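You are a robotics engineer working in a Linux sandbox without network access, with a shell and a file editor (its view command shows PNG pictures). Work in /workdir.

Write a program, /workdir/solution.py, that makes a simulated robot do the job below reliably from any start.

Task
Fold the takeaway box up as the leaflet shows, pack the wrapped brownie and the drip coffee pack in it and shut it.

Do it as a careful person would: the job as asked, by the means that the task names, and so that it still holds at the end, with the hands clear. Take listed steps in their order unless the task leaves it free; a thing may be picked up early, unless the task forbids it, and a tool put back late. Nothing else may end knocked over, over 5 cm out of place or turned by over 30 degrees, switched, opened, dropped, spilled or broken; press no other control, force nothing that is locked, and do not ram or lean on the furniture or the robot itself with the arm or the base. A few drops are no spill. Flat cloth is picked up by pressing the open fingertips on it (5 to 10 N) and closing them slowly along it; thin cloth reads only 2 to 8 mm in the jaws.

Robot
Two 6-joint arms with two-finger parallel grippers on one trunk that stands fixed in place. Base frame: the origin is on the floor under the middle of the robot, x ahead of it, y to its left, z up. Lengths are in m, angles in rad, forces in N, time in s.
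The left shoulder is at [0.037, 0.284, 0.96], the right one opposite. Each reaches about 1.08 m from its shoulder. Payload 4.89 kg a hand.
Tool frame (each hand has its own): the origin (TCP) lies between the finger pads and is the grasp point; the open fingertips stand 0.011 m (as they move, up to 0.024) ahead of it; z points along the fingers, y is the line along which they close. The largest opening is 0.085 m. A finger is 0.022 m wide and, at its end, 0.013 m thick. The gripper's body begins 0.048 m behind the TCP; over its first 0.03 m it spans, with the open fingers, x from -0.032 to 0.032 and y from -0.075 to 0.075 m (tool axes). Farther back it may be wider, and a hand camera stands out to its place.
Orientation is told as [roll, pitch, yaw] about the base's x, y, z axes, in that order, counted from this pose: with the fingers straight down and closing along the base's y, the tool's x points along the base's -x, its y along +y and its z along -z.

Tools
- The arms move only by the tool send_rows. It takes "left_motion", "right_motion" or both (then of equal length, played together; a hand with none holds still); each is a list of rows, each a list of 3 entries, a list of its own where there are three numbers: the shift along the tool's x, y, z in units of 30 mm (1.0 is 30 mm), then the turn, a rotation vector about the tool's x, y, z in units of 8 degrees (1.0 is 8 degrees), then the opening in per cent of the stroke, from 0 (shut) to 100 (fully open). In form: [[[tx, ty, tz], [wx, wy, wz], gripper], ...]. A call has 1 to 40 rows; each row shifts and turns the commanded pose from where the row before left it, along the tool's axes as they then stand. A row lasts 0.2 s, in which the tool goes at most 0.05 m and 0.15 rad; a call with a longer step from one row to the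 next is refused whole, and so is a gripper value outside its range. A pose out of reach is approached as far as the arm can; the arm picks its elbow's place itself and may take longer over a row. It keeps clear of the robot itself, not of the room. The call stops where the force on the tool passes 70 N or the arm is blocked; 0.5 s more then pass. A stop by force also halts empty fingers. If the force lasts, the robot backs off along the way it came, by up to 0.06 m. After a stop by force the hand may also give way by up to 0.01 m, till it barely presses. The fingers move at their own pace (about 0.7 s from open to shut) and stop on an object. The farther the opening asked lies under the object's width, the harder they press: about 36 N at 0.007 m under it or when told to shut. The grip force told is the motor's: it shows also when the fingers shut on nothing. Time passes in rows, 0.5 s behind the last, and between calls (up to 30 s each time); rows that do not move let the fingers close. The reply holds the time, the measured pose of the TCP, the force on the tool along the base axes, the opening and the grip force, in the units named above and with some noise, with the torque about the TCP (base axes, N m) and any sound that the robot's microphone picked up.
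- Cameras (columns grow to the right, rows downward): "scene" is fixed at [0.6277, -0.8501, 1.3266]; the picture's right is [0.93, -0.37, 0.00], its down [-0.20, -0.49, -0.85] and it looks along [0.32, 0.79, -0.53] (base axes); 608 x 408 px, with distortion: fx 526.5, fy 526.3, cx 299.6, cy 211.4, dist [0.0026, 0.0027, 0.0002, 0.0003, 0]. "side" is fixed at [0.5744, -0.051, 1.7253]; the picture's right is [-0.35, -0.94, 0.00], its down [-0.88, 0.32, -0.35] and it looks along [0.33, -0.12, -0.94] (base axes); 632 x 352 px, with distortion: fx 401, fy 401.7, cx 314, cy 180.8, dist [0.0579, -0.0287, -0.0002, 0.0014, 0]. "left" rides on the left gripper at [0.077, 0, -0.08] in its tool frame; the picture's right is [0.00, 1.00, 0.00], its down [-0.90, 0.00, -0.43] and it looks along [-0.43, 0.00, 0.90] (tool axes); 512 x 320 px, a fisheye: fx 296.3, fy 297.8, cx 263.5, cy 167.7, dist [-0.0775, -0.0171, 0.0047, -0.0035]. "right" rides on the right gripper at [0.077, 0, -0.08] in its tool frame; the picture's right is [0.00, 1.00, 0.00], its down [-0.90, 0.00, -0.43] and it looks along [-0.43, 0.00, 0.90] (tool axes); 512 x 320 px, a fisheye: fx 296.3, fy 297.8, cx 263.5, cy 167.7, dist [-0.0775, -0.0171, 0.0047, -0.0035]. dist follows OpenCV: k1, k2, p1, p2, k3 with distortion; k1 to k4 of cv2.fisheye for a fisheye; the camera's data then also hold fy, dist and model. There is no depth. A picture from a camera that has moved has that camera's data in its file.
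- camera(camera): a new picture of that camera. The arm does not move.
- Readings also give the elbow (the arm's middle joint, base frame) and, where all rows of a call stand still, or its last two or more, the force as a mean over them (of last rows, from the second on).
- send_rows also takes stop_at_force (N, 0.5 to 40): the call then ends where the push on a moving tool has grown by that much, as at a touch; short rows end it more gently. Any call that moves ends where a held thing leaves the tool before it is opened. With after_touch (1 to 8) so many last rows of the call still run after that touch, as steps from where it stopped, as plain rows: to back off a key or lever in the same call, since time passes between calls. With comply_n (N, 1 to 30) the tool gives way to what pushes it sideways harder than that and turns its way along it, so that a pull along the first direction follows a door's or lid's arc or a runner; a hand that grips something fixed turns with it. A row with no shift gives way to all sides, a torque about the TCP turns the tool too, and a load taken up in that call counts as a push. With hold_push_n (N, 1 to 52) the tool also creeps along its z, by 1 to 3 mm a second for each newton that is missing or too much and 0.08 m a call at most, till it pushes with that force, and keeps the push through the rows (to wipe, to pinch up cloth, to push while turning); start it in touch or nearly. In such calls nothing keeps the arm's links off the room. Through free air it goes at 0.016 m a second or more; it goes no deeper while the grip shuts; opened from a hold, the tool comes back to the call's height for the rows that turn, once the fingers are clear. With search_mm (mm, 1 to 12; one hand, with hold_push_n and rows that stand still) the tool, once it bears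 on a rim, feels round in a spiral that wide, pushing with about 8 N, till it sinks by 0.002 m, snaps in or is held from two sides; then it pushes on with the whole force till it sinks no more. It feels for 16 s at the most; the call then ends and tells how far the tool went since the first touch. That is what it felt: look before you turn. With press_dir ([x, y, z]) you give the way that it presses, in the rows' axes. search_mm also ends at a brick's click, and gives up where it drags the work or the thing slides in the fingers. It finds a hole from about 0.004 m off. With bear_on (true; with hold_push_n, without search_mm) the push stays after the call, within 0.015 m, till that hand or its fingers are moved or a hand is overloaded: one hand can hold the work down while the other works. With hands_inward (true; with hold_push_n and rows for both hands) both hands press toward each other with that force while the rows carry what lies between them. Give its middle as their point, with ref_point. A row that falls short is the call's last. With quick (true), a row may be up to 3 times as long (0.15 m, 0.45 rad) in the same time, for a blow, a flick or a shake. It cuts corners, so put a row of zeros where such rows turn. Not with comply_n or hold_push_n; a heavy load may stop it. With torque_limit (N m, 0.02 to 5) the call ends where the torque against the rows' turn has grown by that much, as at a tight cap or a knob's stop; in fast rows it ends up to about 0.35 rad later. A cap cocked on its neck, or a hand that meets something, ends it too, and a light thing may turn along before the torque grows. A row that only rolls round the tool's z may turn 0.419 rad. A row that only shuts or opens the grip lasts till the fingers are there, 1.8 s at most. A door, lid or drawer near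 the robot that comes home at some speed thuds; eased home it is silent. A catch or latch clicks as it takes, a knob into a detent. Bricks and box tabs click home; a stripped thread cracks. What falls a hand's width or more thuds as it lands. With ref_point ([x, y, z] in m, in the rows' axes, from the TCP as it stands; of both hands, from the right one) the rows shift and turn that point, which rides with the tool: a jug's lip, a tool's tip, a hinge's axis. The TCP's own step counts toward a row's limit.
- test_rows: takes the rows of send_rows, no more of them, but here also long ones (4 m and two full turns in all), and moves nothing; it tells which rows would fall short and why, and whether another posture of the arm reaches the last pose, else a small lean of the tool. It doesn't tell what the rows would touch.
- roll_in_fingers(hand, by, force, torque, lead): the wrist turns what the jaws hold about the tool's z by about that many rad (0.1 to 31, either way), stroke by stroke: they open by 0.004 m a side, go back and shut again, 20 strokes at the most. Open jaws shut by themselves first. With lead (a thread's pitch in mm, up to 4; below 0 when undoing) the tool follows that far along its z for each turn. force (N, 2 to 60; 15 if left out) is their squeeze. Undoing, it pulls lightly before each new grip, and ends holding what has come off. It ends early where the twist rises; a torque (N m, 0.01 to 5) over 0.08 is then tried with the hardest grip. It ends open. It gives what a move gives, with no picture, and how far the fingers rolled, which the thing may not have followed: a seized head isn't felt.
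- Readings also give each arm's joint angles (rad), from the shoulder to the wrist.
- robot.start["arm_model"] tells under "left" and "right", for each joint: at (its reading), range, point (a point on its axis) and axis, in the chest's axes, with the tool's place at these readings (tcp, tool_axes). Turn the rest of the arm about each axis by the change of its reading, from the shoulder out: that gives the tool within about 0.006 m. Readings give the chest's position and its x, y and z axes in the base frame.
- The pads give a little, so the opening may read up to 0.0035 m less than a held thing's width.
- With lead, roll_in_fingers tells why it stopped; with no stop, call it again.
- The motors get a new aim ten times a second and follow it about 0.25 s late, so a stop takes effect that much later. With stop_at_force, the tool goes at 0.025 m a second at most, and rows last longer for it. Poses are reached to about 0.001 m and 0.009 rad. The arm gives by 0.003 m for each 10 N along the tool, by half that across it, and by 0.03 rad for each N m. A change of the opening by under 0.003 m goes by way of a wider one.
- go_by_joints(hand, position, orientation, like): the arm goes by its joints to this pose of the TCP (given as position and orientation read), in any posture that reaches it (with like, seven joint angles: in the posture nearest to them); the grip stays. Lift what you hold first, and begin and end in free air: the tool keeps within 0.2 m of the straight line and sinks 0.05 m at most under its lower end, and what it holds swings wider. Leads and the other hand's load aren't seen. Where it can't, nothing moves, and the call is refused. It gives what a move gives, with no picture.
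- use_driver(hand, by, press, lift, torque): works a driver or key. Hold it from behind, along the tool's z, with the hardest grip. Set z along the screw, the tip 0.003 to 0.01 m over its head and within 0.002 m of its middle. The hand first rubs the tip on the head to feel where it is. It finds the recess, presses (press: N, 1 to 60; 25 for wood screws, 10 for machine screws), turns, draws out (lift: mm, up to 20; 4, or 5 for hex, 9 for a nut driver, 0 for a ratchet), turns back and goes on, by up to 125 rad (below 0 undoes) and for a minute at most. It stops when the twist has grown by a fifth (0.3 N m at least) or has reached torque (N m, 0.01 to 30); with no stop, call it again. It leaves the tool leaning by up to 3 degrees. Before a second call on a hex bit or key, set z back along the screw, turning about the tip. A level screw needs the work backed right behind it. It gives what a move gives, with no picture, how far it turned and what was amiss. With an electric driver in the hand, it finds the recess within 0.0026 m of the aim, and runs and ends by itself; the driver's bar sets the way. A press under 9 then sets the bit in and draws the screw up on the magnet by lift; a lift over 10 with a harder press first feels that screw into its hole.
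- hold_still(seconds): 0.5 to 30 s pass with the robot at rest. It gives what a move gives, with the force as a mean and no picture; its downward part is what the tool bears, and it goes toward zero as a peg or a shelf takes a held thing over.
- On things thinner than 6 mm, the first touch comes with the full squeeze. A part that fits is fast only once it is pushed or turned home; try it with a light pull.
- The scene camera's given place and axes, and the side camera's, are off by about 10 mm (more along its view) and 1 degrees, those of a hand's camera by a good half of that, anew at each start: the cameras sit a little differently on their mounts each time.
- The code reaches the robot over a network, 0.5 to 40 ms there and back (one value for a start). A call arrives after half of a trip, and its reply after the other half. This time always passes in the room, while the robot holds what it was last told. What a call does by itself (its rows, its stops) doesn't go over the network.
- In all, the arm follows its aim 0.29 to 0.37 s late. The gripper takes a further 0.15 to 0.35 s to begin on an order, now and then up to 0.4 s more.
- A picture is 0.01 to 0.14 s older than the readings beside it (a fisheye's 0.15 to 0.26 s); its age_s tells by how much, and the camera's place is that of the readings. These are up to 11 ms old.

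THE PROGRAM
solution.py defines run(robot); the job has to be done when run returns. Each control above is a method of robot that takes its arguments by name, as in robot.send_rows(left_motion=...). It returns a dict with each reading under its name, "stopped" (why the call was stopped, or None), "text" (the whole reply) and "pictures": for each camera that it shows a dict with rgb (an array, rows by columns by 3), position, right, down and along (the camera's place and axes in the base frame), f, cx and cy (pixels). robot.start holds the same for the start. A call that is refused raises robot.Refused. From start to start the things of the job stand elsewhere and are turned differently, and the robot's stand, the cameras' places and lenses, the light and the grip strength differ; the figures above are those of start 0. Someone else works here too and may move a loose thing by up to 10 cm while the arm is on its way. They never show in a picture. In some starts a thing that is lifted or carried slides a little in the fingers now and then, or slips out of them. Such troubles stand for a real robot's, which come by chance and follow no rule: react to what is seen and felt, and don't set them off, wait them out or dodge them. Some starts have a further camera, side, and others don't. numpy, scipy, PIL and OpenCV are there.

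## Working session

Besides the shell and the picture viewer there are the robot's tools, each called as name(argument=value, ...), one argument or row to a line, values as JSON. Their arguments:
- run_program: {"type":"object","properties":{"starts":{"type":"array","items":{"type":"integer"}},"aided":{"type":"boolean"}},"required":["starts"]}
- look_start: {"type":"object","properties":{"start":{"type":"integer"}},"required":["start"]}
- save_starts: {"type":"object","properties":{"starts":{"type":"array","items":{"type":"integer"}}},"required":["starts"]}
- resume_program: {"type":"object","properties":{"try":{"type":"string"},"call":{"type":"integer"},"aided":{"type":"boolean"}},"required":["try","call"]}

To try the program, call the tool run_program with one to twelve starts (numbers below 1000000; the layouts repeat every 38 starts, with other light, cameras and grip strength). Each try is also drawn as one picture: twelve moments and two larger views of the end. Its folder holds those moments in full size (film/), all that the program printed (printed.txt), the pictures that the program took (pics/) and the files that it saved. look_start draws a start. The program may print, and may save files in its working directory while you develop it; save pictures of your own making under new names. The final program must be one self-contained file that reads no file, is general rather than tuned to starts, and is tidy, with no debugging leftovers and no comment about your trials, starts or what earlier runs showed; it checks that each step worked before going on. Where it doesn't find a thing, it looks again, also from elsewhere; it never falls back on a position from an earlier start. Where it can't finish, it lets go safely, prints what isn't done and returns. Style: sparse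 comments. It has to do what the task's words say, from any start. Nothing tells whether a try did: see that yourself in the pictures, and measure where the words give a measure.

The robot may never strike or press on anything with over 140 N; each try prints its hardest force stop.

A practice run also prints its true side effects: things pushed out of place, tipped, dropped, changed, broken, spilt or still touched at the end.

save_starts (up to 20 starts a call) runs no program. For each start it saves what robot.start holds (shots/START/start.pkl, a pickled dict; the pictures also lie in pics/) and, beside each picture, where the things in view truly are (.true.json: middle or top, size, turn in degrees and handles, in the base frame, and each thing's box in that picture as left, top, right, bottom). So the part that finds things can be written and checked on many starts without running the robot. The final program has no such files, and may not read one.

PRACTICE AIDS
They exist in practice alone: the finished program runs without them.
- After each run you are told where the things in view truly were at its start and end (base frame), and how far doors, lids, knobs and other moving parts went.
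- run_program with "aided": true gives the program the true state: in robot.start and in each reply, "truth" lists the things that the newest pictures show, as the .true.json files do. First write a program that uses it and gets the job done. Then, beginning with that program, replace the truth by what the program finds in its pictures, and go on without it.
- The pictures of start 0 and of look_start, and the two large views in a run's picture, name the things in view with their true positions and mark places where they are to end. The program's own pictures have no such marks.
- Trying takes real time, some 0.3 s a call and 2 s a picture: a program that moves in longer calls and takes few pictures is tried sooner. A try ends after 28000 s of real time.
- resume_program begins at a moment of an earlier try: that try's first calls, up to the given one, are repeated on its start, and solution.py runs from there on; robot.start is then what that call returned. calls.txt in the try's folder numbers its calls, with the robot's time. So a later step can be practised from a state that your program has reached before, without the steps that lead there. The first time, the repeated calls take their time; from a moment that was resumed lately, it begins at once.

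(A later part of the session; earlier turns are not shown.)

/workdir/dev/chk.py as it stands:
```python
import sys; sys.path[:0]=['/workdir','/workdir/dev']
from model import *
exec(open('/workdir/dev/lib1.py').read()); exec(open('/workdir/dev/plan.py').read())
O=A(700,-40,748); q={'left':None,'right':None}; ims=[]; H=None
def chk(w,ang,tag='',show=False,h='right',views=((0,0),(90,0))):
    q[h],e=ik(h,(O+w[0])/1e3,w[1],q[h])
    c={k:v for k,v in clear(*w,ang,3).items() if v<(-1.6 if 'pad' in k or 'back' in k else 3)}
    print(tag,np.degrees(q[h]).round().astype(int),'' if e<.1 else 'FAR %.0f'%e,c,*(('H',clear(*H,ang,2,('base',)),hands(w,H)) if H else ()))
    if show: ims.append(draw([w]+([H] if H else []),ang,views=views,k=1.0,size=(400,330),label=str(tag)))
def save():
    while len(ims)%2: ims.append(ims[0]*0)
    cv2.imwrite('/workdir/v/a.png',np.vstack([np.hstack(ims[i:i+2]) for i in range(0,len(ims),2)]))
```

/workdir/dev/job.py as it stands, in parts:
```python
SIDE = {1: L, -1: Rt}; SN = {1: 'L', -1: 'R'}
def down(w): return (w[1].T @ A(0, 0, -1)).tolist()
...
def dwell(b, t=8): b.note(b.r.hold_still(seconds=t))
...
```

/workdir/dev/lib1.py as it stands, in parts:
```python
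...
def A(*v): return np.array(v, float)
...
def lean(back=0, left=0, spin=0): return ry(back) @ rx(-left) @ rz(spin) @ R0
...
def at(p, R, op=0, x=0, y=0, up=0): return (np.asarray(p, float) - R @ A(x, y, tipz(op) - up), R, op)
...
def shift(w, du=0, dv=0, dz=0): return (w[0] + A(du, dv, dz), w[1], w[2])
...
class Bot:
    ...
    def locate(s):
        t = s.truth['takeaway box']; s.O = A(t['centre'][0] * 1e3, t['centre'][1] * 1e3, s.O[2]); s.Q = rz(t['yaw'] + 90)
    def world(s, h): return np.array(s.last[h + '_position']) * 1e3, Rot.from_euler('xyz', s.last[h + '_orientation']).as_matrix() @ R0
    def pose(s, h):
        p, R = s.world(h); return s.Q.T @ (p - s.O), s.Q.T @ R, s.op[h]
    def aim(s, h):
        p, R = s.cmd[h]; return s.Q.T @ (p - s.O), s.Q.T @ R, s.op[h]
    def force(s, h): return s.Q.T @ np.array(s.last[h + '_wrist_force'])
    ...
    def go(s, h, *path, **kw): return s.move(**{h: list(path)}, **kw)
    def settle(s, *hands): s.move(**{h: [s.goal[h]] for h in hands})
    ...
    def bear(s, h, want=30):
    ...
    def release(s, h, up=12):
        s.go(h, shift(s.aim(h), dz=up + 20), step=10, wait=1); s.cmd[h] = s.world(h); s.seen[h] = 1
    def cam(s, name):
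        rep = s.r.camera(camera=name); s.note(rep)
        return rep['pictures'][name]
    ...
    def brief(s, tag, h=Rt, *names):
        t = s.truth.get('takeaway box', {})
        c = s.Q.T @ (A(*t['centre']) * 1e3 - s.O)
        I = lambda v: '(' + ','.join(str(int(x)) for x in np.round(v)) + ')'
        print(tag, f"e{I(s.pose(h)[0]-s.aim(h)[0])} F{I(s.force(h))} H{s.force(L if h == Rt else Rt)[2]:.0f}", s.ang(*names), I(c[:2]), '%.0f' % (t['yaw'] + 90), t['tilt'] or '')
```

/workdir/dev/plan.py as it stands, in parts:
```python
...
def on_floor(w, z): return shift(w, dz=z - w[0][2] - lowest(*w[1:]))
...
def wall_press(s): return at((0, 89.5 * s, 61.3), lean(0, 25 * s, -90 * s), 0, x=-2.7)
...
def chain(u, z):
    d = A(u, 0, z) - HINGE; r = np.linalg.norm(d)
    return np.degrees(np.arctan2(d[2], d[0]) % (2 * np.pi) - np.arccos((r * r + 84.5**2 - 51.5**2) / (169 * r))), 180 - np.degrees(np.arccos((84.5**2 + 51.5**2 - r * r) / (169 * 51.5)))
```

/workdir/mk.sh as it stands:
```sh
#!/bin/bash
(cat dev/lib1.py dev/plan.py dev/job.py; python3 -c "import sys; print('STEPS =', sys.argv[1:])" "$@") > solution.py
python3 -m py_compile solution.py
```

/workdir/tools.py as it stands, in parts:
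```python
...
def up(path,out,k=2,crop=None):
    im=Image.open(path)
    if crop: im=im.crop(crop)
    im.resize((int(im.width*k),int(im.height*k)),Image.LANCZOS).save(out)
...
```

resume_program(
  try="059_start2",
  call=326,
  aided=true,
)

```text
start 2: the program ran to its end; ended at 752 s after 40 calls; force stops 0; side effects: none; picture: runs/060_start2/film.png
truly, at the start (base frame, m): takeaway box middle [0.75, -0.04, 0.749], turned -90.0 degrees; wrapped brownie middle [0.855, 0.251, 0.756], turned 109.0 degrees; takeaway box inside top [0.754, -0.04, 0.751], turned -90.0 degrees; drip coffee pack middle [0.904, -0.25, 0.756], turned -167.0 degrees; takeaway box left inner wall middle [0.75, 0.141, 0.749], turned to -0.0 degrees (shut 90.0, open 0.0); takeaway box left wall top middle [0.75, 0.11, 0.749], turned to -0.0 degrees (shut 90.0, open 0.0); takeaway box left front ear middle [0.679, 0.064, 0.749], turned to -0.0 degrees (shut 90.0, open 0.0); takeaway box right inner wall middle [0.75, -0.221, 0.749], turned to -0.0 degrees (shut 90.0, open 0.0); takeaway box left outer wall middle [0.75, 0.078, 0.749], turned to 0.0 degrees (shut 90.0, open 0.0); takeaway box right front ear middle [0.679, -0.144, 0.749], turned to -0.0 degrees (shut 90.0, open 0.0); takeaway box right wall top middle [0.75, -0.19, 0.749], turned to -0.0 degrees (shut 90.0, open 0.0); takeaway box right outer wall middle [0.75, -0.158, 0.749], turned to 0.0 degrees (shut 90.0, open 0.0); takeaway box left back ear middle [0.821, 0.064, 0.749], turned to 0.0 degrees (shut 90.0, open 0.0); takeaway box right back ear middle [0.821, -0.144, 0.749], turned to 0.0 degrees (shut 90.0, open 0.0); takeaway box front wall middle [0.677, -0.04, 0.749], turned to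 0.0 degrees (shut 90.0, open 0.0); takeaway box left lid wing middle [0.894, 0.058, 0.749], turned to 0.0 degrees (shut 90.0, open 0.0)
truly, at the end (base frame, m): takeaway box middle [0.713, -0.029, 0.749], turned -97.0 degrees; drip coffee pack middle [0.884, -0.22, 0.756], turned -172.0 degrees; takeaway box right wall top middle [0.703, -0.114, 0.808], turned to 82.2 degrees (shut 90.0, open 0.0); takeaway box right lid wing middle [0.713, -0.106, 0.804], turned to 92.3 degrees (shut 90.0, open 0.0); takeaway box right outer wall middle [0.703, -0.117, 0.779], turned to 89.6 degrees (shut 90.0, open 0.0); takeaway box right back ear middle [0.734, -0.117, 0.78], turned to 89.4 degrees (shut 90.0, open 0.0); takeaway box right inner wall middle [0.704, -0.11, 0.78], turned to 97.1 degrees (shut 90.0, open 0.0); takeaway box left wall top middle [0.723, 0.056, 0.808], turned to 85.4 degrees (shut 90.0, open 0.0); takeaway box left lid wing middle [0.73, 0.045, 0.804], turned to 93.6 degrees (shut 90.0, open 0.0); takeaway box left outer wall middle [0.723, 0.059, 0.779], turned to 89.5 degrees (shut 90.0, open 0.0); takeaway box lid middle [0.729, -0.031, 0.823], turned to 78.1 degrees (shut 90.0, open 0.0); takeaway box left back ear middle [0.753, 0.052, 0.78], turned to 89.3 degrees (shut 90.0, open 0.0); takeaway box tuck flap middle [0.682, -0.025, 0.815], turned to 93.4 degrees (shut 90.0, open 0.0); takeaway box back wall middle [0.762, -0.035, 0.778], turned to 79.1 degrees (shut 90.0, open 0.0); takeaway box front wall middle [0.67, -0.024, 0.778], turned to 91.2 degrees (shut 90.0, open 0.0); box board middle [0.836, -0.039, 0.744], turned -90.0 degrees
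truly, parts that move: takeaway box left inner wall turns from 90 (shut) to 0 (open) degrees: -0 at the start, -0 to 93.9 on the way, 93.9 at the end; takeaway box left wall top turns from 90 (shut) to 0 (open) degrees: -0 at the start, -0 to 85.4 on the way, 85.4 at the end; takeaway box left front ear turns from 90 (shut) to 0 (open) degrees: -0 at the start, -0 to -0 on the way, -0 at the end; takeaway box right inner wall turns from 90 (shut) to 0 (open) degrees: -0 at the start, -0 to 97.7 on the way, 97.1 at the end; takeaway box left outer wall turns from 90 (shut) to 0 (open) degrees: 0 at the start, 0 to 89.5 on the way, 89.5 at the end; takeaway box right front ear turns from 90 (shut) to 0 (open) degrees: -0 at the start, -0 to -0 on the way, -0 at the end; takeaway box right wall top turns from 90 (shut) to 0 (open) degrees: -0 at the start, -0 to 82.2 on the way, 82.2 at the end; takeaway box right outer wall turns from 90 (shut) to 0 (open) degrees: 0 at the start, 0 to 90.4 on the way, 89.6 at the end
-- tuck(b,1) 682.6
held e(0,0,0) F(1,-2,28) H0 flap=52 lid=49 (0,0) 1 
(-72, 97, 22) [141.3  56.4] e(0,1,1) F(0,0,1) H29 flap=59 lid=47 (0,0) 1 
(-62, 88, 15) [137.5  76.5] e(0,0,0) F(-1,0,1) H29 flap=78 lid=44 (0,0) 1 
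(-50, 78, 8) [136.2  95.4] e(0,0,-1) F(-2,0,0) H27 flap=97 lid=42 (0,0) 1 
(-38, 73, 0) [134.8 110.6] e(1,-1,0) F(-2,-1,1) H28 flap=102 lid=48 (0,1) 1 
(-25, 73, -6) [131.5 125. ] e(0,0,0) F(-2,-1,0) H28 flap=109 lid=47 (0,1) 1 
(-15, 73, -14) [130.2 135.9] e(2,0,1) F(-2,-1,1) H28 flap=109 lid=36 (0,1) 1 
off e(0,0,0) F(1,0,0) H30 flap=63 lid=50 (1,1) 1 
(140.5, 63.1) e(1,1,0) F(0,0,-1) H30 flap=63 lid=48 (1,1) 1 
(137, 100) e(1,-1,0) F(0,1,1) H31 flap=63 lid=43 (1,1) 1 
(140, 116) e(0,0,0) F(-1,-1,0) H29 flap=73 lid=42 (1,1) 1 
(146, 116) e(-1,0,-1) F(-2,1,1) H30 flap=78 lid=46 (1,1) 1 
(150, 113) e(-1,0,0) F(1,0,1) H30 flap=76 lid=49 (1,1) 1 
(153, 110) e(0,0,0) F(-1,0,0) H29 flap=78 lid=50 (1,1) 1 
off e(0,0,0) F(-1,0,0) H30 flap=68 lid=54 (1,1) 1 
150 e(-1,2,0) F(-3,0,3) H30 flap=101 lid=58 (11,3) -5 
160 e(0,2,1) F(-3,2,2) H30 flap=102 lid=67 (11,3) -6 
170 e(0,1,0) F(-3,1,2) H30 flap=100 lid=77 (12,3) -6 
175 e(0,1,1) F(-3,1,1) H29 flap=98 lid=81 (12,3) -6 
178 e(0,1,1) F(-4,3,2) H30 flap=98 lid=84 (12,3) -6 
181 e(0,1,1) F(-4,2,1) H30 flap=97 lid=86 (12,3) -6 
184 e(-1,1,2) F(-4,1,3) H30 flap=96 lid=88 (12,3) -6 
up e(0,0,0) F(1,0,0) H30 flap=93 lid=78 (12,3) -6 
end e(-1,-1,1) F(0,1,1) H0 flap=93 lid=78 (12,7) -7 
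end e(-1,-1,1) F(0,0,-1) H0 flap=93 lid=78 (12,7) -7
```

```bash
cd /workdir; ls runs/060*/film runs/060*/pics; cat runs/060*/calls.txt | tail -42 | head -42 | tr '\n' ';'; python3 -c "
from tools import *
up(sorted(glob.glob('start0/pics/000_right.png'))[0],'v/a.png',1)
"; ls v | head -50
```

```text
runs/060_start2/film:
00_548s.png
01_578s.png
02_578s.png
03_609s.png
04_643s.png
05_683s.png
06_683s.png
07_697s.png
08_734s.png
09_742s.png
10_742s.png
11_752s.png

runs/060_start2/pics:
382_side.json
382_side.png
391_scene.json
391_scene.png
421_scene.json
421_scene.png
325 672.1 s camera;326 682.6 s hold_still;327 682.7 s camera;328 684.8 s send_rows;329 686.4 s send_rows;330 687.2 s send_rows;331 688.9 s send_rows;332 691.1 s send_rows;333 692.3 s send_rows;334 695.9 s send_rows;335 696.7 s send_rows;336 696.7 s camera;337 698.0 s send_rows;338 700.0 s send_rows;339 701.2 s send_rows;340 702.4 s send_rows;341 703.6 s send_rows;342 704.7 s send_rows;343 713.2 s hold_still;344 716.6 s send_rows;345 717.8 s send_rows;346 718.8 s send_rows;347 720.2 s send_rows;348 721.5 s send_rows;349 722.9 s send_rows;350 723.9 s send_rows;351 724.9 s send_rows;352 726.1 s send_rows;353 727.5 s send_rows;354 728.9 s send_rows;355 730.4 s send_rows;356 731.8 s send_rows;357 732.8 s send_rows;358 733.8 s send_rows;359 734.6 s send_rows;360 735.4 s send_rows;361 737.0 s send_rows;362 739.0 s send_rows;363 740.6 s send_rows;364 741.8 s send_rows;365 741.9 s camera;366 752.4 s hold_still;a.png
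b.png
```

View /workdir/runs/060_start2/film.png

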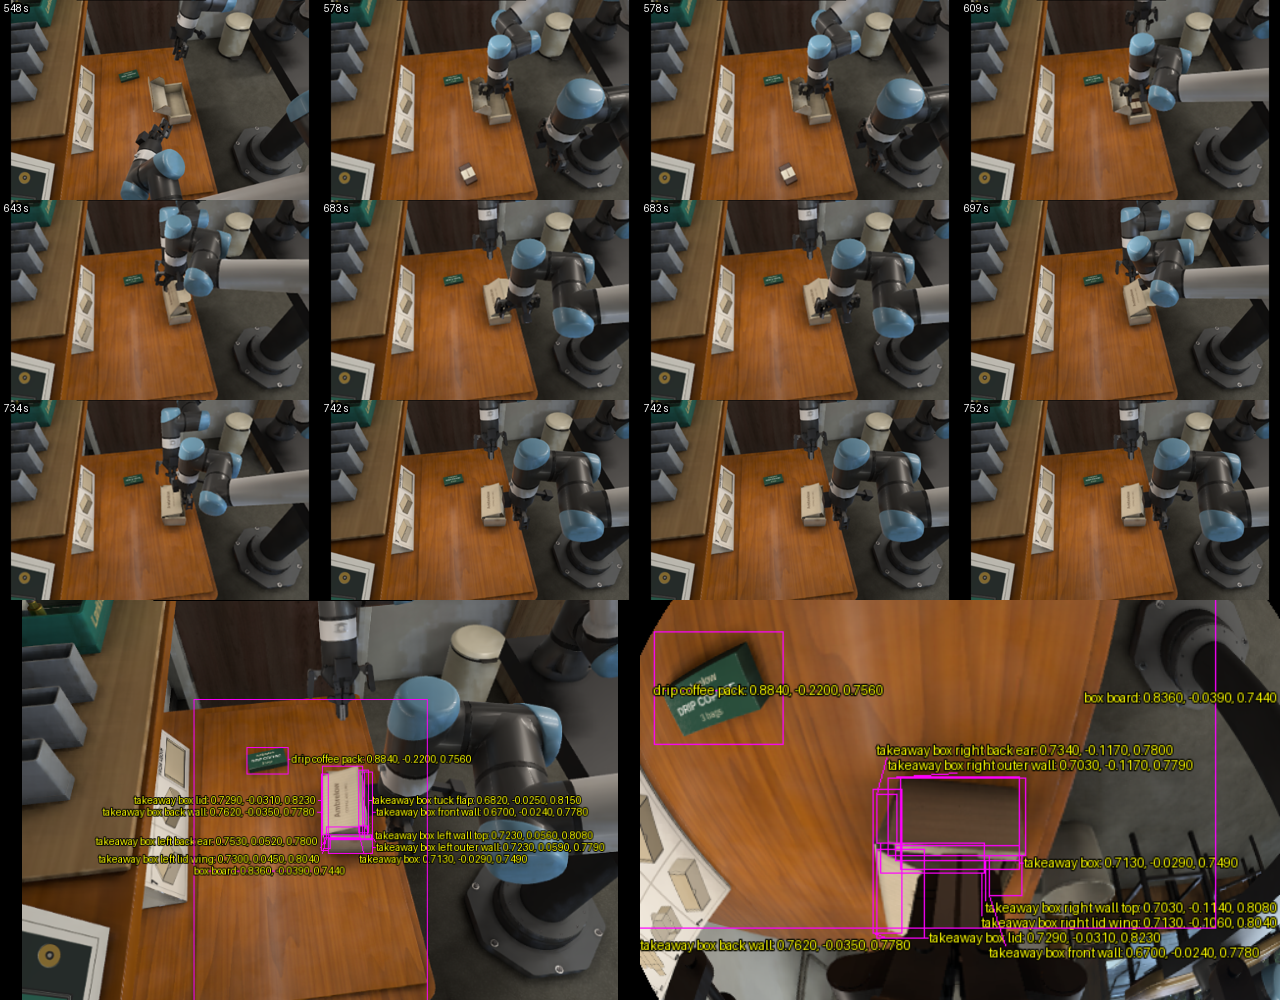

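```bash
cd /workdir; cat >> dev/job.py <<'EOF'
def home(b, s):
    h, g = SIDE[s], SIDE[-s]; N = ('lid', 'flap', 'B', 'F'); b.cam('side'); b.locate()
    w = wall_press(-s); b.go(g, shift(w, dv=-50 * s, dz=80), shift(w, dz=8)); b.settle(g); b.bear(g, 30); b.brief('held', g, *N); b.locate()
    b.go(h, at((-5, 20, 150), lean(0))); b.go(h, at((-5, 20, 100), lean(0))); b.cam('scene')
    for u, z in ((-5, 85), (-8, 78), (-12, 72), (-16, 67), (-20, 64), (-22, 62), (-22, 60), (-22, 58), (-22, 56)):
        b.go(h, at((u, 20, z), lean(0)), step=4); b.brief(str(z), h, *N)
        if b.force(h)[2] > 15: break
    dwell(b); b.go(h, shift(b.aim(h), dz=20), step=4); b.brief('up', h, *N); b.go(h, shift(b.aim(h), dz=60), shift(b.aim(h), dv=150 * s, dz=100))
    b.release(g); b.go(g, shift(b.aim(g), dv=-80 * s, dz=60)); b.cam('scene'); b.brief('end', h, *N); dwell(b, 10); b.brief('end', h, *N)
EOF
./mk.sh 'home(b,1)'
```

```text
(no output)
```

resume_program(
  try="060_start2",
  call=366,
  aided=true,
)

```text
start 2: the program ran to its end; ended at 802 s after 25 calls; force stops 0; side effects: none; picture: runs/061_start2/film.png
truly, at the start (base frame, m): takeaway box middle [0.75, -0.04, 0.749], turned -90.0 degrees; wrapped brownie middle [0.855, 0.251, 0.756], turned 109.0 degrees; takeaway box inside top [0.754, -0.04, 0.751], turned -90.0 degrees; drip coffee pack middle [0.904, -0.25, 0.756], turned -167.0 degrees; takeaway box left inner wall middle [0.75, 0.141, 0.749], turned to -0.0 degrees (shut 90.0, open 0.0); takeaway box left wall top middle [0.75, 0.11, 0.749], turned to -0.0 degrees (shut 90.0, open 0.0); takeaway box left front ear middle [0.679, 0.064, 0.749], turned to -0.0 degrees (shut 90.0, open 0.0); takeaway box right inner wall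 middle [0.75, -0.221, 0.749], turned to -0.0 degrees (shut 90.0, open 0.0); takeaway box left outer wall middle [0.75, 0.078, 0.749], turned to 0.0 degrees (shut 90.0, open 0.0); takeaway box right front ear middle [0.679, -0.144, 0.749], turned to -0.0 degrees (shut 90.0, open 0.0); takeaway box right wall top middle [0.75, -0.19, 0.749], turned to -0.0 degrees (shut 90.0, open 0.0); takeaway box right outer wall middle [0.75, -0.158, 0.749], turned to 0.0 degrees (shut 90.0, open 0.0); takeaway box left back ear middle [0.821, 0.064, 0.749], turned to 0.0 degrees (shut 90.0, open 0.0); takeaway box right back ear middle [0.821, -0.144, 0.749], turned to 0.0 degrees (shut 90.0, open 0.0); takeaway box front wall middle [0.677, -0.04, 0.749], turned to 0.0 degrees (shut 90.0, open 0.0); takeaway box left lid wing middle [0.894, 0.058, 0.749], turned to 0.0 degrees (shut 90.0, open 0.0)
truly, at the end (base frame, m): takeaway box middle [0.735, -0.029, 0.749], turned -98.0 degrees; wrapped brownie middle [0.733, -0.026, 0.759], turned 83.0 degrees; drip coffee pack middle [0.885, -0.22, 0.756], turned -172.0 degrees; takeaway box right wall top middle [0.722, -0.113, 0.808], turned to 82.6 degrees (shut 90.0, open 0.0); takeaway box right lid wing middle [0.72, -0.104, 0.815], turned to 92.2 degrees (shut 90.0, open 0.0); takeaway box right outer wall middle [0.722, -0.116, 0.779], turned to 89.6 degrees (shut 90.0, open 0.0); takeaway box left lid wing middle [0.742, 0.047, 0.815], turned to 93.5 degrees (shut 90.0, open 0.0); takeaway box left wall top middle [0.747, 0.055, 0.808], turned to 85.4 degrees (shut 90.0, open 0.0); takeaway box left outer wall middle [0.748, 0.059, 0.779], turned to 89.5 degrees (shut 90.0, open 0.0); takeaway box lid middle [0.743, -0.03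, 0.832], turned to 52.9 degrees (shut 90.0, open 0.0); takeaway box tuck flap middle [0.684, -0.021, 0.852], turned to 48.2 degrees (shut 90.0, open 0.0); takeaway box back wall middle [0.778, -0.035, 0.779], turned to 91.3 degrees (shut 90.0, open 0.0); takeaway box front wall middle [0.692, -0.023, 0.778], turned to 91.3 degrees (shut 90.0, open 0.0); box board middle [0.836, -0.04, 0.744], turned -90.0 degrees
truly, parts that move: takeaway box left inner wall turns from 90 (shut) to 0 (open) degrees: -0 at the start, -0 to -0 on the way, -0 at the end; takeaway box left wall top turns from 90 (shut) to 0 (open) degrees: -0 at the start, -0 to 85.4 on the way, 85.4 at the end; takeaway box left front ear turns from 90 (shut) to 0 (open) degrees: -0 at the start, -0 to -0 on the way, -0 at the end; takeaway box right inner wall turns from 90 (shut) to 0 (open) degrees: -0 at the start, -0 to -0 on the way, -0 at the end; takeaway box left outer wall turns from 90 (shut) to 0 (open) degrees: 0 at the start, 0 to 89.5 on the way, 89.5 at the end; takeaway box right front ear turns from 90 (shut) to 0 (open) degrees: -0 at the start, -0 to -0 on the way, -0 at the end; takeaway box right wall top turns from 90 (shut) to 0 (open) degrees: -0 at the start, -0 to 82.6 on the way, 82.6 at the end; takeaway box right outer wall turns from 90 (shut) to 0 (open) degrees: 0 at the start, 0 to 90.4 on the way, 89.6 at the end
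-- home(b,1) 754.1
held e(0,0,0) F(-1,-1,29) H-0 flap=62 lid=50 F=91 B=79 (0,0) -8 
85 e(0,0,-1) F(1,1,1) H29 flap=61 lid=82 F=91 B=79 (0,0) -8 
78 e(0,0,0) F(1,1,1) H30 flap=59 lid=87 F=91 B=79 (0,0) -8 
72 e(0,0,-1) F(-1,0,4) H29 flap=45 lid=90 F=91 B=82 (0,0) -8 
67 e(1,0,1) F(-1,0,5) H29 flap=40 lid=90 F=91 B=85 (0,0) -8 
64 e(0,-1,1) F(-1,1,5) H29 flap=39 lid=87 F=91 B=89 (0,0) -8 
62 e(0,-1,2) F(0,2,5) H29 flap=40 lid=86 F=91 B=91 (1,0) -8 
60 e(0,-1,4) F(-2,1,8) H29 flap=40 lid=86 F=91 B=91 (1,0) -8 
58 e(0,-1,6) F(-2,2,13) H29 flap=39 lid=86 F=91 B=91 (1,0) -8 
56 e(0,-1,7) F(-8,3,18) H28 flap=37 lid=86 F=91 B=91 (1,0) -8 
up e(0,0,0) F(1,0,0) H29 flap=48 lid=78 F=91 B=91 (1,0) -8 
end e(1,-1,0) F(0,0,0) H0 flap=48 lid=53 F=91 B=91 (1,1) -8 
end e(1,-1,0) F(1,0,1) H0 flap=48 lid=53 F=91 B=91 (1,1) -8
```

```bash
cd /workdir; cat >> dev/plan.py <<'EOF'
def flap_tip(u, z, tilt, s=1):
    R = lean(tilt, 18 * s); w = on_floor(at((0, 32 * s, 0), R), z)
    p = w[0] + R @ A(-11, 0, 24); p = p + R[:, 2] * (z + 8 - p[2]) / R[2, 2]
    return shift(w, du=u - p[0])
def lid_top(u, z, s=-1): return on_floor(at((u, 35 * s, 0), lean(0, 25 * s, -90 * s)), z)
EOF
cat > dev/e25.py <<'EOF'
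exec(open('/workdir/dev/chk.py').read())
T=dict(F=91,B=91,eFL=90,eFR=90,eBL=90,eBR=90,oL=90,oR=90,tL=85,tR=85,iL=95,iR=95,wL=92,wR=92)
H=wall_press(-1)
for u,z,t in ((-72,98,24),(-62,86,20),(-50,76,14),(-36,70,6)):
    a,f=chain(u,z); chk(flap_tip(u-1,z-8,t),{**T,'lid':a-91,'flap':f},(u,round(a),round(f)),u in(-72,-36),'left',views=((90,0),(0,0)))
H=flap_tip(-36,59,6)
for u,z,B,l,f in ((5,100,82,55,102),(3,85,82,70,102),(0,76,85,76,100)):
    chk(lid_top(u,z),{**T,'B':B,'lid':l,'flap':f},(u,z),z!=85,'right',views=((90,0),(0,0)))
save()
EOF
python3 dev/e25.py
```

```text
(-72, 141, 56) [17 42 74 98 66 17]  {} H {'oR:pad+': 0.5, 'oR:pad-': 0.5, 'tR:pad+': 0.5, 'tR:pad-': 0.5} (78.9, 'side')
(-62, 138, 77) [ 18  42  77 105  67  18]  {} H {'oR:pad+': 0.5, 'oR:pad-': 0.5, 'tR:pad+': 0.5, 'tR:pad-': 0.5} (79.9, 'side')
(-50, 137, 96) [ 18  41  80 113  69  19]  {'flap:fol+': 2.1, 'flap:kn+': 2.3} H {'oR:pad+': 0.5, 'oR:pad-': 0.5, 'tR:pad+': 0.5, 'tR:pad-': 0.5} (81.4, 'side')
(-36, 136, 113) [ 18  40  85 125  71  19]  {'flap:fol+': 0.3, 'flap:kn+': -1.6, 'flap:kn-': 0.6} H {'oR:pad+': 0.5, 'oR:pad-': 0.5, 'tR:pad+': 0.5, 'tR:pad-': 0.5} (82.4, 'side')
(5, 100) [  9  36  88 128  65 -81]  {'lid:pad+': -4.5, 'lid:back+': -4.5, 'lid:pad-': -2.3} H {'F:pad+': -1.3, 'F:back+': 0.3, 'F:pad-': 0.5, 'lid:palm': 0.9, 'flap:pad+': -2.3, 'flap:back+': -0.3, 'flap:fol+': -0.8, 'flap:kn+': -0.2, 'flap:pad-': -2.3, 'flap:back-': -0.3} (28.4, 'cpl-')
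(3, 85) [  9  37  89 130  65 -81]  {'lid:pad+': -2.4, 'lid:back+': -2.1} H {'F:pad+': -1.3, 'F:back+': 0.3, 'F:pad-': 0.5, 'lid:kn+': 0.6, 'lid:kn-': 1.6, 'flap:pad+': 1.3, 'flap:kn+': -0.5, 'flap:pad-': 1.8, 'flap:kn-': 1.6} (31.4, 'cpl-')
(0, 76) [  9  37  90 131  65 -81]  {'lid:pad+': -2.2} H {'F:pad+': -1.3, 'F:back+': 0.3, 'F:pad-': 0.5, 'lid:pad+': 1.6, 'lid:fol+': -0.9, 'lid:pad-': 1.6, 'flap:pad+': 0.1, 'flap:fol+': -1.4, 'flap:pad-': 0.3} (32.1, 'cpl-')
```

View /workdir/v/a.png

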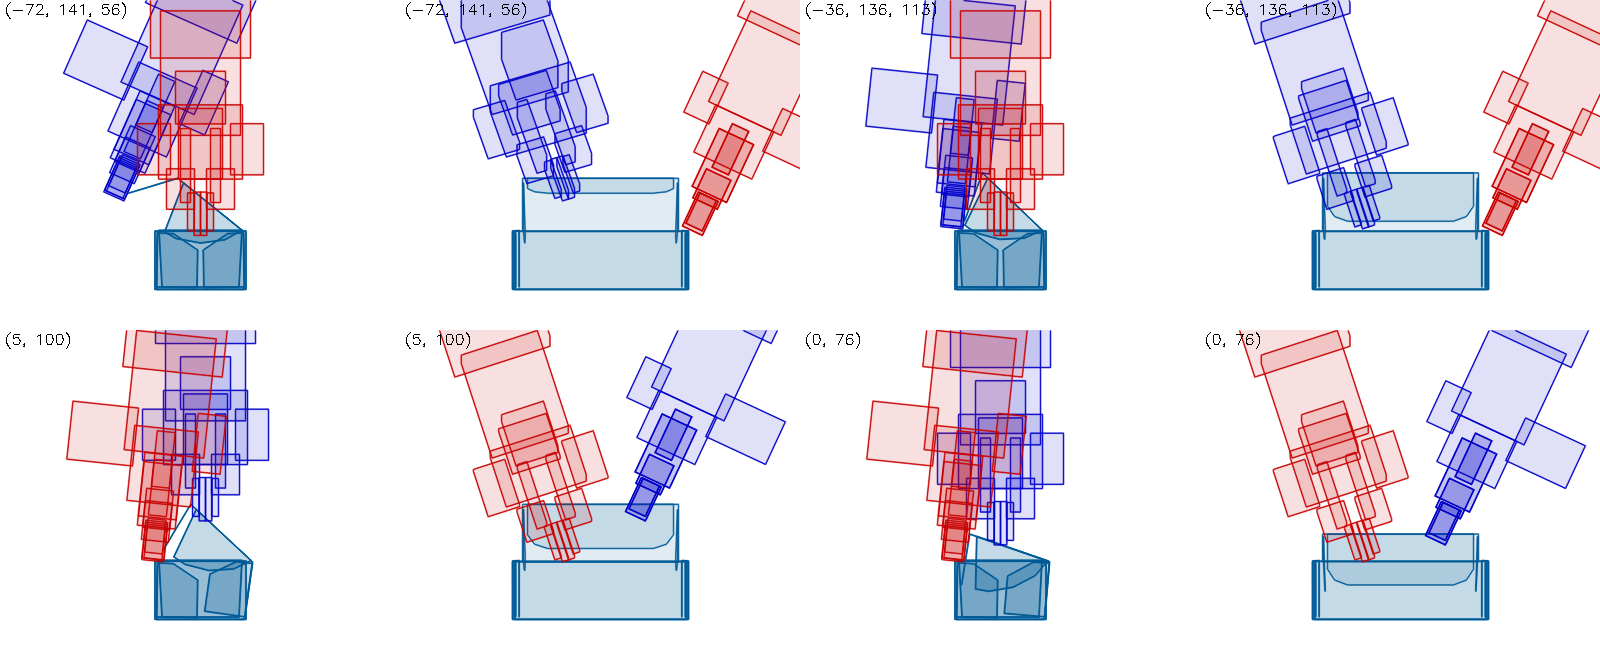

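```bash
cd /workdir; cat >> dev/job.py <<'EOF'
def tuck(b, s):
    h, g = SIDE[s], SIDE[-s]; N = ('lid', 'flap', 'B', 'F'); b.cam('side'); b.locate()
    b.go(h, shift(b.aim(h), du=-100, dv=30))
    w = wall_press(-s); b.go(g, shift(w, dv=-50 * s, dz=80), shift(w, dz=8)); b.settle(g); b.bear(g, 30); b.brief('held', g, *N); b.locate()
    w = flap_tip(-85, 88, 24)
    b.go(h, shift(w, du=-20, dz=50), w); b.settle(h); b.cam('scene')
    for k in ((-73, 87, 24), (-63, 76, 20), (-51, 68, 12), (-38, 64, 2)):
        b.go(h, flap_tip(*k), step=5); b.brief(f'{k}', h, *N)
    w = b.aim(h); b.go(h, w, wait=7, hold_push_n=15, bear_on=True, press_dir=down(w)); b.brief(f'bear {b.pose(h)[0] - w[0]}', h, *N)
    b.release(g); b.go(g, shift(lid_top(10, 125), dv=-50), lid_top(10, 125)); b.brief('over', g, *N)
    for u, z in ((10, 100), (8, 90), (6, 82), (4, 76)):
        b.go(g, lid_top(u, z), step=4); b.brief(str(z), g, *N)
    b.go(h, shift(b.aim(h), dz=8), shift(b.aim(h), du=-25, dz=12), shift(b.aim(h), du=-25, dv=90, dz=50)); b.cmd[h] = b.world(h); b.brief('free', g, *N)
    for u, z in ((0, 70), (-5, 66), (-10, 63), (-12, 61), (-13, 59), (-14, 57), (-14, 55)):
        b.go(g, lid_top(u, z), step=4); b.brief(str(z), g, *N)
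        if b.force(g)[2] > 15: break
    dwell(b); b.go(g, shift(b.aim(g), dz=20), step=4); b.brief('up', g, *N); b.go(g, shift(b.aim(g), dz=60), shift(b.aim(g), dv=-150 * s, dz=100))
    b.cam('scene'); b.brief('end', h, *N); dwell(b, 10); b.brief('end', h, *N)
EOF
./mk.sh 'tuck(b,1)'
```

```text
(no output)
```

resume_program(
  try="059_start2",
  call=326,
  aided=true,
)

```text
start 2: the program ran to its end; ended at 744 s after 34 calls; force stops 0; side effects: none; picture: runs/062_start2/film.png
truly, at the start (base frame, m): takeaway box middle [0.75, -0.04, 0.749], turned -90.0 degrees; wrapped brownie middle [0.855, 0.251, 0.756], turned 109.0 degrees; takeaway box inside top [0.754, -0.04, 0.751], turned -90.0 degrees; drip coffee pack middle [0.904, -0.25, 0.756], turned -167.0 degrees; takeaway box left inner wall middle [0.75, 0.141, 0.749], turned to -0.0 degrees (shut 90.0, open 0.0); takeaway box left wall top middle [0.75, 0.11, 0.749], turned to -0.0 degrees (shut 90.0, open 0.0); takeaway box left front ear middle [0.679, 0.064, 0.749], turned to -0.0 degrees (shut 90.0, open 0.0); takeaway box right inner wall middle [0.75, -0.221, 0.749], turned to -0.0 degrees (shut 90.0, open 0.0); takeaway box left outer wall middle [0.75, 0.078, 0.749], turned to 0.0 degrees (shut 90.0, open 0.0); takeaway box right front ear middle [0.679, -0.144, 0.749], turned to -0.0 degrees (shut 90.0, open 0.0); takeaway box right wall top middle [0.75, -0.19, 0.749], turned to -0.0 degrees (shut 90.0, open 0.0); takeaway box right outer wall middle [0.75, -0.158, 0.749], turned to 0.0 degrees (shut 90.0, open 0.0); takeaway box left back ear middle [0.821, 0.064, 0.749], turned to 0.0 degrees (shut 90.0, open 0.0); takeaway box right back ear middle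 [0.821, -0.144, 0.749], turned to 0.0 degrees (shut 90.0, open 0.0); takeaway box front wall middle [0.677, -0.04, 0.749], turned to 0.0 degrees (shut 90.0, open 0.0); takeaway box left lid wing middle [0.894, 0.058, 0.749], turned to 0.0 degrees (shut 90.0, open 0.0)
truly, at the end (base frame, m): takeaway box middle [0.697, -0.039, 0.749], turned -91.0 degrees; wrapped brownie middle [0.697, -0.036, 0.759], turned 90.0 degrees; drip coffee pack middle [0.884, -0.221, 0.756], turned -172.0 degrees; takeaway box left wall top middle [0.698, 0.046, 0.808], turned to 85.4 degrees (shut 90.0, open 0.0); takeaway box left outer wall middle [0.698, 0.05, 0.779], turned to 89.5 degrees (shut 90.0, open 0.0); takeaway box left lid wing middle [0.709, 0.037, 0.784], turned to 93.6 degrees (shut 90.0, open 0.0); takeaway box left back ear middle [0.727, 0.046, 0.779], turned to 89.3 degrees (shut 90.0, open 0.0); takeaway box front wall middle [0.653, -0.039, 0.778], turned to 90.4 degrees (shut 90.0, open 0.0); takeaway box tuck flap middle [0.66, -0.039, 0.777], turned to 77.9 degrees (shut 90.0, open 0.0); takeaway box lid middle [0.706, -0.039, 0.805], turned to 100.6 degrees (shut 90.0, open 0.0); takeaway box right wall top middle [0.696, -0.124, 0.808], turned to 82.2 degrees (shut 90.0, open 0.0); takeaway box right outer wall middle [0.696, -0.128, 0.779], turned to 89.5 degrees (shut 90.0, open 0.0); takeaway box right inner wall middle [0.696, -0.12, 0.78], turned to 97.0 degrees (shut 90.0, open 0.0); takeaway box right lid wing middle [0.707, -0.115, 0.784], turned to 92.3 degrees (shut 90.0, open 0.0); takeaway box back wall middle [0.745, -0.039, 0.778], turned to 82.5 degrees (shut 90.0, open 0.0); takeaway box right back ear middle [0.725, -0.124, 0.779], turned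 to 89.4 degrees (shut 90.0, open 0.0)
truly, parts that move: takeaway box left inner wall turns from 90 (shut) to 0 (open) degrees: -0 at the start, -0 to -0 on the way, -0 at the end; takeaway box left wall top turns from 90 (shut) to 0 (open) degrees: -0 at the start, -0 to 85.4 on the way, 85.4 at the end; takeaway box left front ear turns from 90 (shut) to 0 (open) degrees: -0 at the start, -0 to -0 on the way, -0 at the end; takeaway box right inner wall turns from 90 (shut) to 0 (open) degrees: -0 at the start, -0 to 97 on the way, 97 at the end; takeaway box left outer wall turns from 90 (shut) to 0 (open) degrees: 0 at the start, 0 to 89.5 on the way, 89.5 at the end; takeaway box right front ear turns from 90 (shut) to 0 (open) degrees: -0 at the start, -0 to -0 on the way, -0 at the end; takeaway box right wall top turns from 90 (shut) to 0 (open) degrees: -0 at the start, -0 to 82.2 on the way, 82.2 at the end; takeaway box right outer wall turns from 90 (shut) to 0 (open) degrees: 0 at the start, 0 to 90.5 on the way, 89.5 at the end
-- tuck(b,1) 682.6
held e(0,0,0) F(1,-1,28) H0 flap=52 lid=50 F=91 B=91 (0,0) 1 
(-73, 87, 24) e(0,1,1) F(-1,-1,0) H29 flap=59 lid=46 F=91 B=91 (0,0) 1 
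(-63, 76, 20) e(-1,0,0) F(-1,0,0) H29 flap=79 lid=44 F=91 B=91 (0,0) 1 
(-51, 68, 12) e(0,0,0) F(-2,0,0) H30 flap=96 lid=42 F=91 B=91 (0,0) 1 
(-38, 64, 2) e(1,-1,1) F(-2,1,0) H29 flap=101 lid=50 F=91 B=82 (0,0) 1 
bear [ 1.1 -0.6 -6.3] e(0,0,0) F(-6,1,15) H30 flap=101 lid=55 F=91 B=81 (0,0) 1 
over e(0,0,-1) F(-2,1,0) H14 flap=101 lid=55 F=91 B=81 (1,0) 1 
100 e(1,0,2) F(0,0,2) H14 flap=101 lid=62 F=91 B=79 (1,0) 1 
90 e(1,0,0) F(1,-1,2) H15 flap=97 lid=72 F=91 B=79 (1,0) 1 
82 e(2,1,1) F(2,0,2) H16 flap=93 lid=79 F=91 B=79 (1,0) 1 
76 e(1,0,1) F(0,2,2) H14 flap=91 lid=84 F=91 B=79 (1,0) 1 
free e(1,0,0) F(0,-1,1) H0 flap=90 lid=85 F=90 B=79 (1,0) 1 
70 e(1,-1,0) F(-1,1,2) H0 flap=86 lid=91 F=90 B=79 (0,-2) 1 
66 e(0,0,0) F(0,0,1) H0 flap=84 lid=94 F=90 B=80 (-3,-2) 0 
63 e(1,-1,0) F(0,-1,1) H0 flap=82 lid=96 F=90 B=81 (-3,-3) 0 
61 e(1,0,0) F(-1,-1,1) H1 flap=81 lid=98 F=90 B=81 (-4,-3) 0 
59 e(1,-1,1) F(0,1,2) H0 flap=80 lid=99 F=90 B=81 (-4,-3) 0 
57 e(0,-1,0) F(1,-1,3) H-0 flap=78 lid=101 F=90 B=82 (-4,-3) 0 
55 e(0,0,2) F(1,-1,4) H0 flap=78 lid=101 F=90 B=82 (-4,-3) 0 
up e(0,1,-1) F(0,0,0) H-0 flap=78 lid=101 F=90 B=82 (-4,-3) -1 
end e(0,0,0) F(0,-1,-1) H1 flap=78 lid=101 F=90 B=82 (-4,-3) -1 
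end e(0,0,0) F(0,0,0) H0 flap=78 lid=101 F=90 B=82 (-4,-3) -1
```

View /workdir/runs/062_start2/film.png

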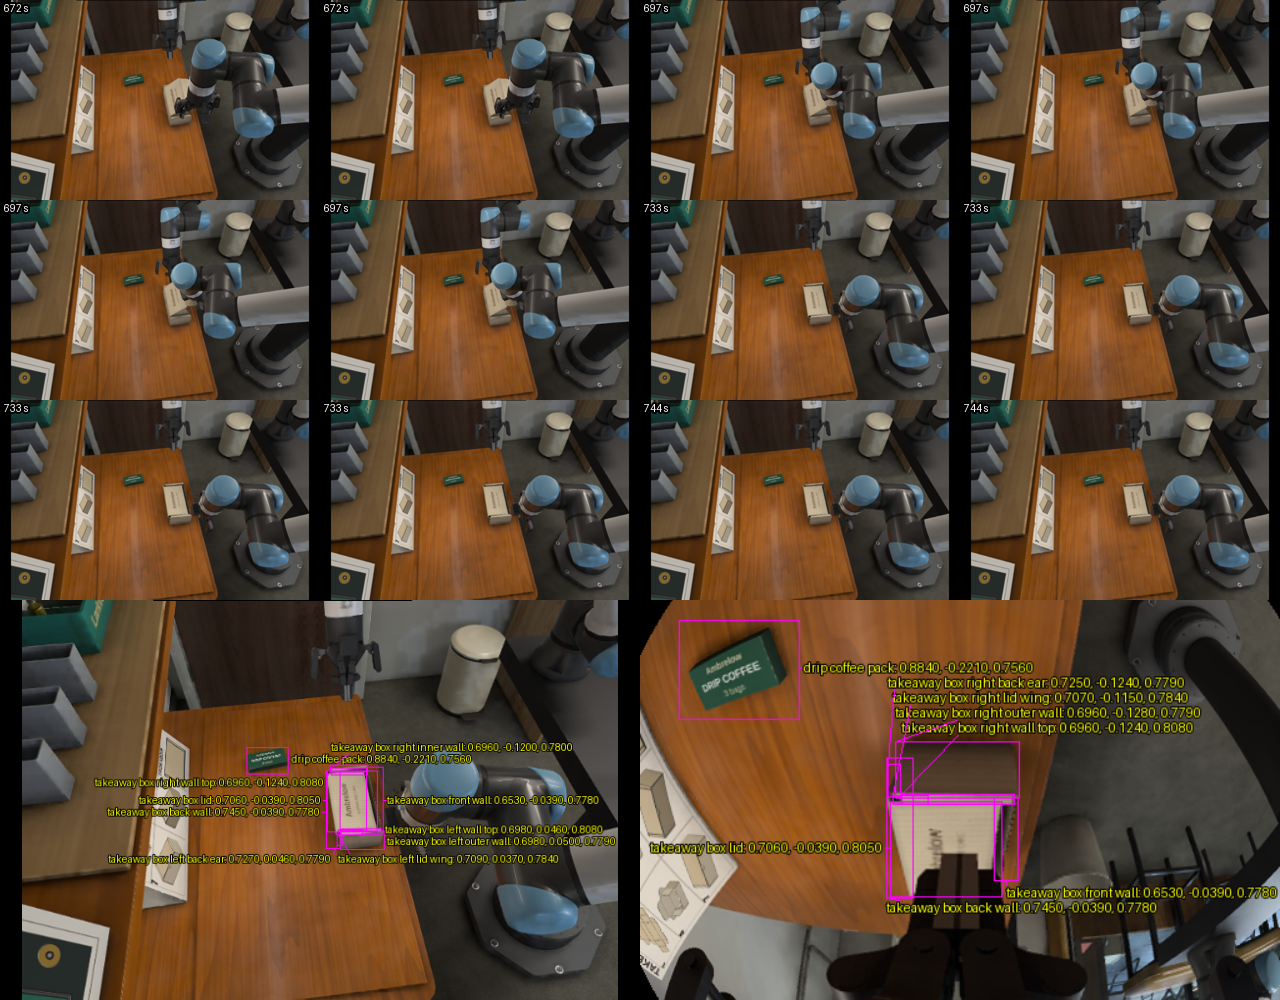

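```bash
cd /workdir; tail -22 runs/062*/calls.txt | tr '\n' ';'
```

```text
339 700.5 s send_rows;340 701.7 s send_rows;341 703.9 s send_rows;342 705.5 s send_rows;343 706.9 s send_rows;344 708.9 s send_rows;345 711.0 s send_rows;346 712.2 s send_rows;347 713.2 s send_rows;348 714.8 s send_rows;349 715.8 s send_rows;350 716.8 s send_rows;351 717.9 s send_rows;352 718.7 s send_rows;353 719.5 s send_rows;354 720.3 s send_rows;355 721.1 s send_rows;356 729.6 s hold_still;357 731.2 s send_rows;358 733.2 s send_rows;359 733.3 s camera;360 743.8 s hold_still;
```

```bash
cd /workdir; cat >> dev/job.py <<'EOF'
def square(b, s):
    h, g = SIDE[s], SIDE[-s]; N = ('lid', 'flap', 'B', 'F'); b.cam('side'); b.locate()
    w = wall_press(-s); b.go(g, shift(w, dv=-50 * s, dz=80), shift(w, dz=8)); b.settle(g); b.bear(g, 30); b.brief('held', g, *N); b.locate()
    P = lambda u: on_floor(at((u, 0, 0), lean(0, 15 * s), 0, x=11), 46)
    b.go(h, shift(b.aim(h), dz=60), shift(P(70), dz=70), P(70)); b.cam('scene')
    for u in (56, 52, 48, 46, 44, 42, 40):
        b.go(h, P(u), step=4); b.brief(str(u), h, *N)
        if b.force(h)[0] > 7: break
    dwell(b); b.brief('dwell', h, *N); b.go(h, P(70), step=4); b.brief('off', h, *N); b.go(h, shift(P(70), dz=70), shift(P(0), dz=100, dv=200))
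    b.release(g); b.go(g, shift(b.aim(g), dv=-80 * s, dz=60)); b.cam('scene'); b.brief('end', h, *N); dwell(b, 20); b.brief('end', h, *N)
EOF
./mk.sh 'square(b,1)'
```

```text
(no output)
```

resume_program(
  try="062_start2",
  call=360,
  aided=true,
)

```text
start 2: the program ran to its end; ended at 799 s after 22 calls; force stops 0; side effects: none; picture: runs/063_start2/film.png
truly, at the start (base frame, m): takeaway box middle [0.75, -0.04, 0.749], turned -90.0 degrees; wrapped brownie middle [0.855, 0.251, 0.756], turned 109.0 degrees; takeaway box inside top [0.754, -0.04, 0.751], turned -90.0 degrees; drip coffee pack middle [0.904, -0.25, 0.756], turned -167.0 degrees; takeaway box left inner wall middle [0.75, 0.141, 0.749], turned to -0.0 degrees (shut 90.0, open 0.0); takeaway box left wall top middle [0.75, 0.11, 0.749], turned to -0.0 degrees (shut 90.0, open 0.0); takeaway box left front ear middle [0.679, 0.064, 0.749], turned to -0.0 degrees (shut 90.0, open 0.0); takeaway box right inner wall middle [0.75, -0.221, 0.749], turned to -0.0 degrees (shut 90.0, open 0.0); takeaway box left outer wall middle [0.75, 0.078, 0.749], turned to 0.0 degrees (shut 90.0, open 0.0); takeaway box right front ear middle [0.679, -0.144, 0.749], turned to -0.0 degrees (shut 90.0, open 0.0); takeaway box right wall top middle [0.75, -0.19, 0.749], turned to -0.0 degrees (shut 90.0, open 0.0); takeaway box right outer wall middle [0.75, -0.158, 0.749], turned to 0.0 degrees (shut 90.0, open 0.0); takeaway box left back ear middle [0.821, 0.064, 0.749], turned to 0.0 degrees (shut 90.0, open 0.0); takeaway box right back ear middle [0.821, -0.144, 0.749], turned to 0.0 degrees (shut 90.0, open 0.0); takeaway box front wall middle [0.677, -0.04, 0.749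], turned to 0.0 degrees (shut 90.0, open 0.0); takeaway box left lid wing middle [0.894, 0.058, 0.749], turned to 0.0 degrees (shut 90.0, open 0.0)
truly, at the end (base frame, m): takeaway box middle [0.691, -0.036, 0.749], turned -87.0 degrees; wrapped brownie middle [0.69, -0.033, 0.759], turned 93.0 degrees; drip coffee pack middle [0.884, -0.22, 0.756], turned -172.0 degrees; takeaway box right wall top middle [0.695, -0.121, 0.808], turned to 82.4 degrees (shut 90.0, open 0.0); takeaway box right outer wall middle [0.695, -0.124, 0.779], turned to 89.6 degrees (shut 90.0, open 0.0); takeaway box right inner wall middle [0.695, -0.117, 0.78], turned to 96.8 degrees (shut 90.0, open 0.0); takeaway box left wall top middle [0.687, 0.049, 0.808], turned to 85.4 degrees (shut 90.0, open 0.0); takeaway box left outer wall middle [0.687, 0.053, 0.779], turned to 89.5 degrees (shut 90.0, open 0.0); takeaway box left lid wing middle [0.69, 0.04, 0.785], turned to 93.5 degrees (shut 90.0, open 0.0); takeaway box left inner wall middle [0.687, 0.045, 0.78], turned to 93.9 degrees (shut 90.0, open 0.0); takeaway box lid middle [0.692, -0.036, 0.805], turned to 92.3 degrees (shut 90.0, open 0.0); takeaway box tuck flap middle [0.65, -0.038, 0.778], turned to 87.2 degrees (shut 90.0, open 0.0); takeaway box front wall middle [0.647, -0.038, 0.778], turned to 89.9 degrees (shut 90.0, open 0.0); takeaway box back wall middle [0.735, -0.034, 0.779], turned to 90.5 degrees (shut 90.0, open 0.0); box board middle [0.836, -0.04, 0.744], turned -90.0 degrees
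truly, parts that move: takeaway box left inner wall turns from 90 (shut) to 0 (open) degrees: -0 at the start, -0 to 93.9 on the way, 93.9 at the end; takeaway box left wall top turns from 90 (shut) to 0 (open) degrees: -0 at the start, -0 to 85.4 on the way, 85.4 at the end; takeaway box left front ear turns from 90 (shut) to 0 (open) degrees: -0 at the start, -0 to -0 on the way, -0 at the end; takeaway box right inner wall turns from 90 (shut) to 0 (open) degrees: -0 at the start, -0 to 96.8 on the way, 96.8 at the end; takeaway box left outer wall turns from 90 (shut) to 0 (open) degrees: 0 at the start, 0 to 89.5 on the way, 89.5 at the end; takeaway box right front ear turns from 90 (shut) to 0 (open) degrees: -0 at the start, -0 to -0 on the way, -0 at the end; takeaway box right wall top turns from 90 (shut) to 0 (open) degrees: -0 at the start, -0 to 82.4 on the way, 82.4 at the end; takeaway box right outer wall turns from 90 (shut) to 0 (open) degrees: 0 at the start, 0 to 90.5 on the way, 89.6 at the end
-- square(b,1) 743.8
held e(0,0,0) F(0,-2,28) H1 F=90 flap=78 lid=101 B=82 (0,0) 0 
56 e(0,1,0) F(0,0,0) H30 F=90 flap=78 lid=100 B=82 (0,0) 0 
52 e(0,0,-1) F(1,1,0) H30 F=90 flap=80 lid=99 B=84 (0,0) 0 
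48 e(0,1,-1) F(2,0,0) H30 F=90 flap=84 lid=96 B=87 (0,0) 0 
46 e(0,1,-2) F(4,-1,0) H29 F=90 flap=86 lid=94 B=89 (0,0) 0 
44 e(1,2,-2) F(4,0,-1) H30 F=90 flap=87 lid=93 B=90 (-1,1) 0 
42 e(2,3,-1) F(5,2,0) H29 F=90 flap=87 lid=93 B=90 (-2,1) 1 
40 e(2,3,0) F(7,3,0) H29 F=90 flap=87 lid=92 B=90 (-3,1) 2 1
dwell e(0,1,0) F(2,1,0) H30 F=90 flap=87 lid=92 B=90 (-5,2) 3 
off e(-1,1,-1) F(1,1,0) H30 F=90 flap=87 lid=92 B=90 (-5,2) 3 
end e(0,0,-1) F(0,0,-1) H-0 F=90 flap=87 lid=92 B=90 (-6,3) 3 
end e(0,0,-1) F(0,0,1) H1 F=90 flap=87 lid=92 B=90 (-6,3) 3
```

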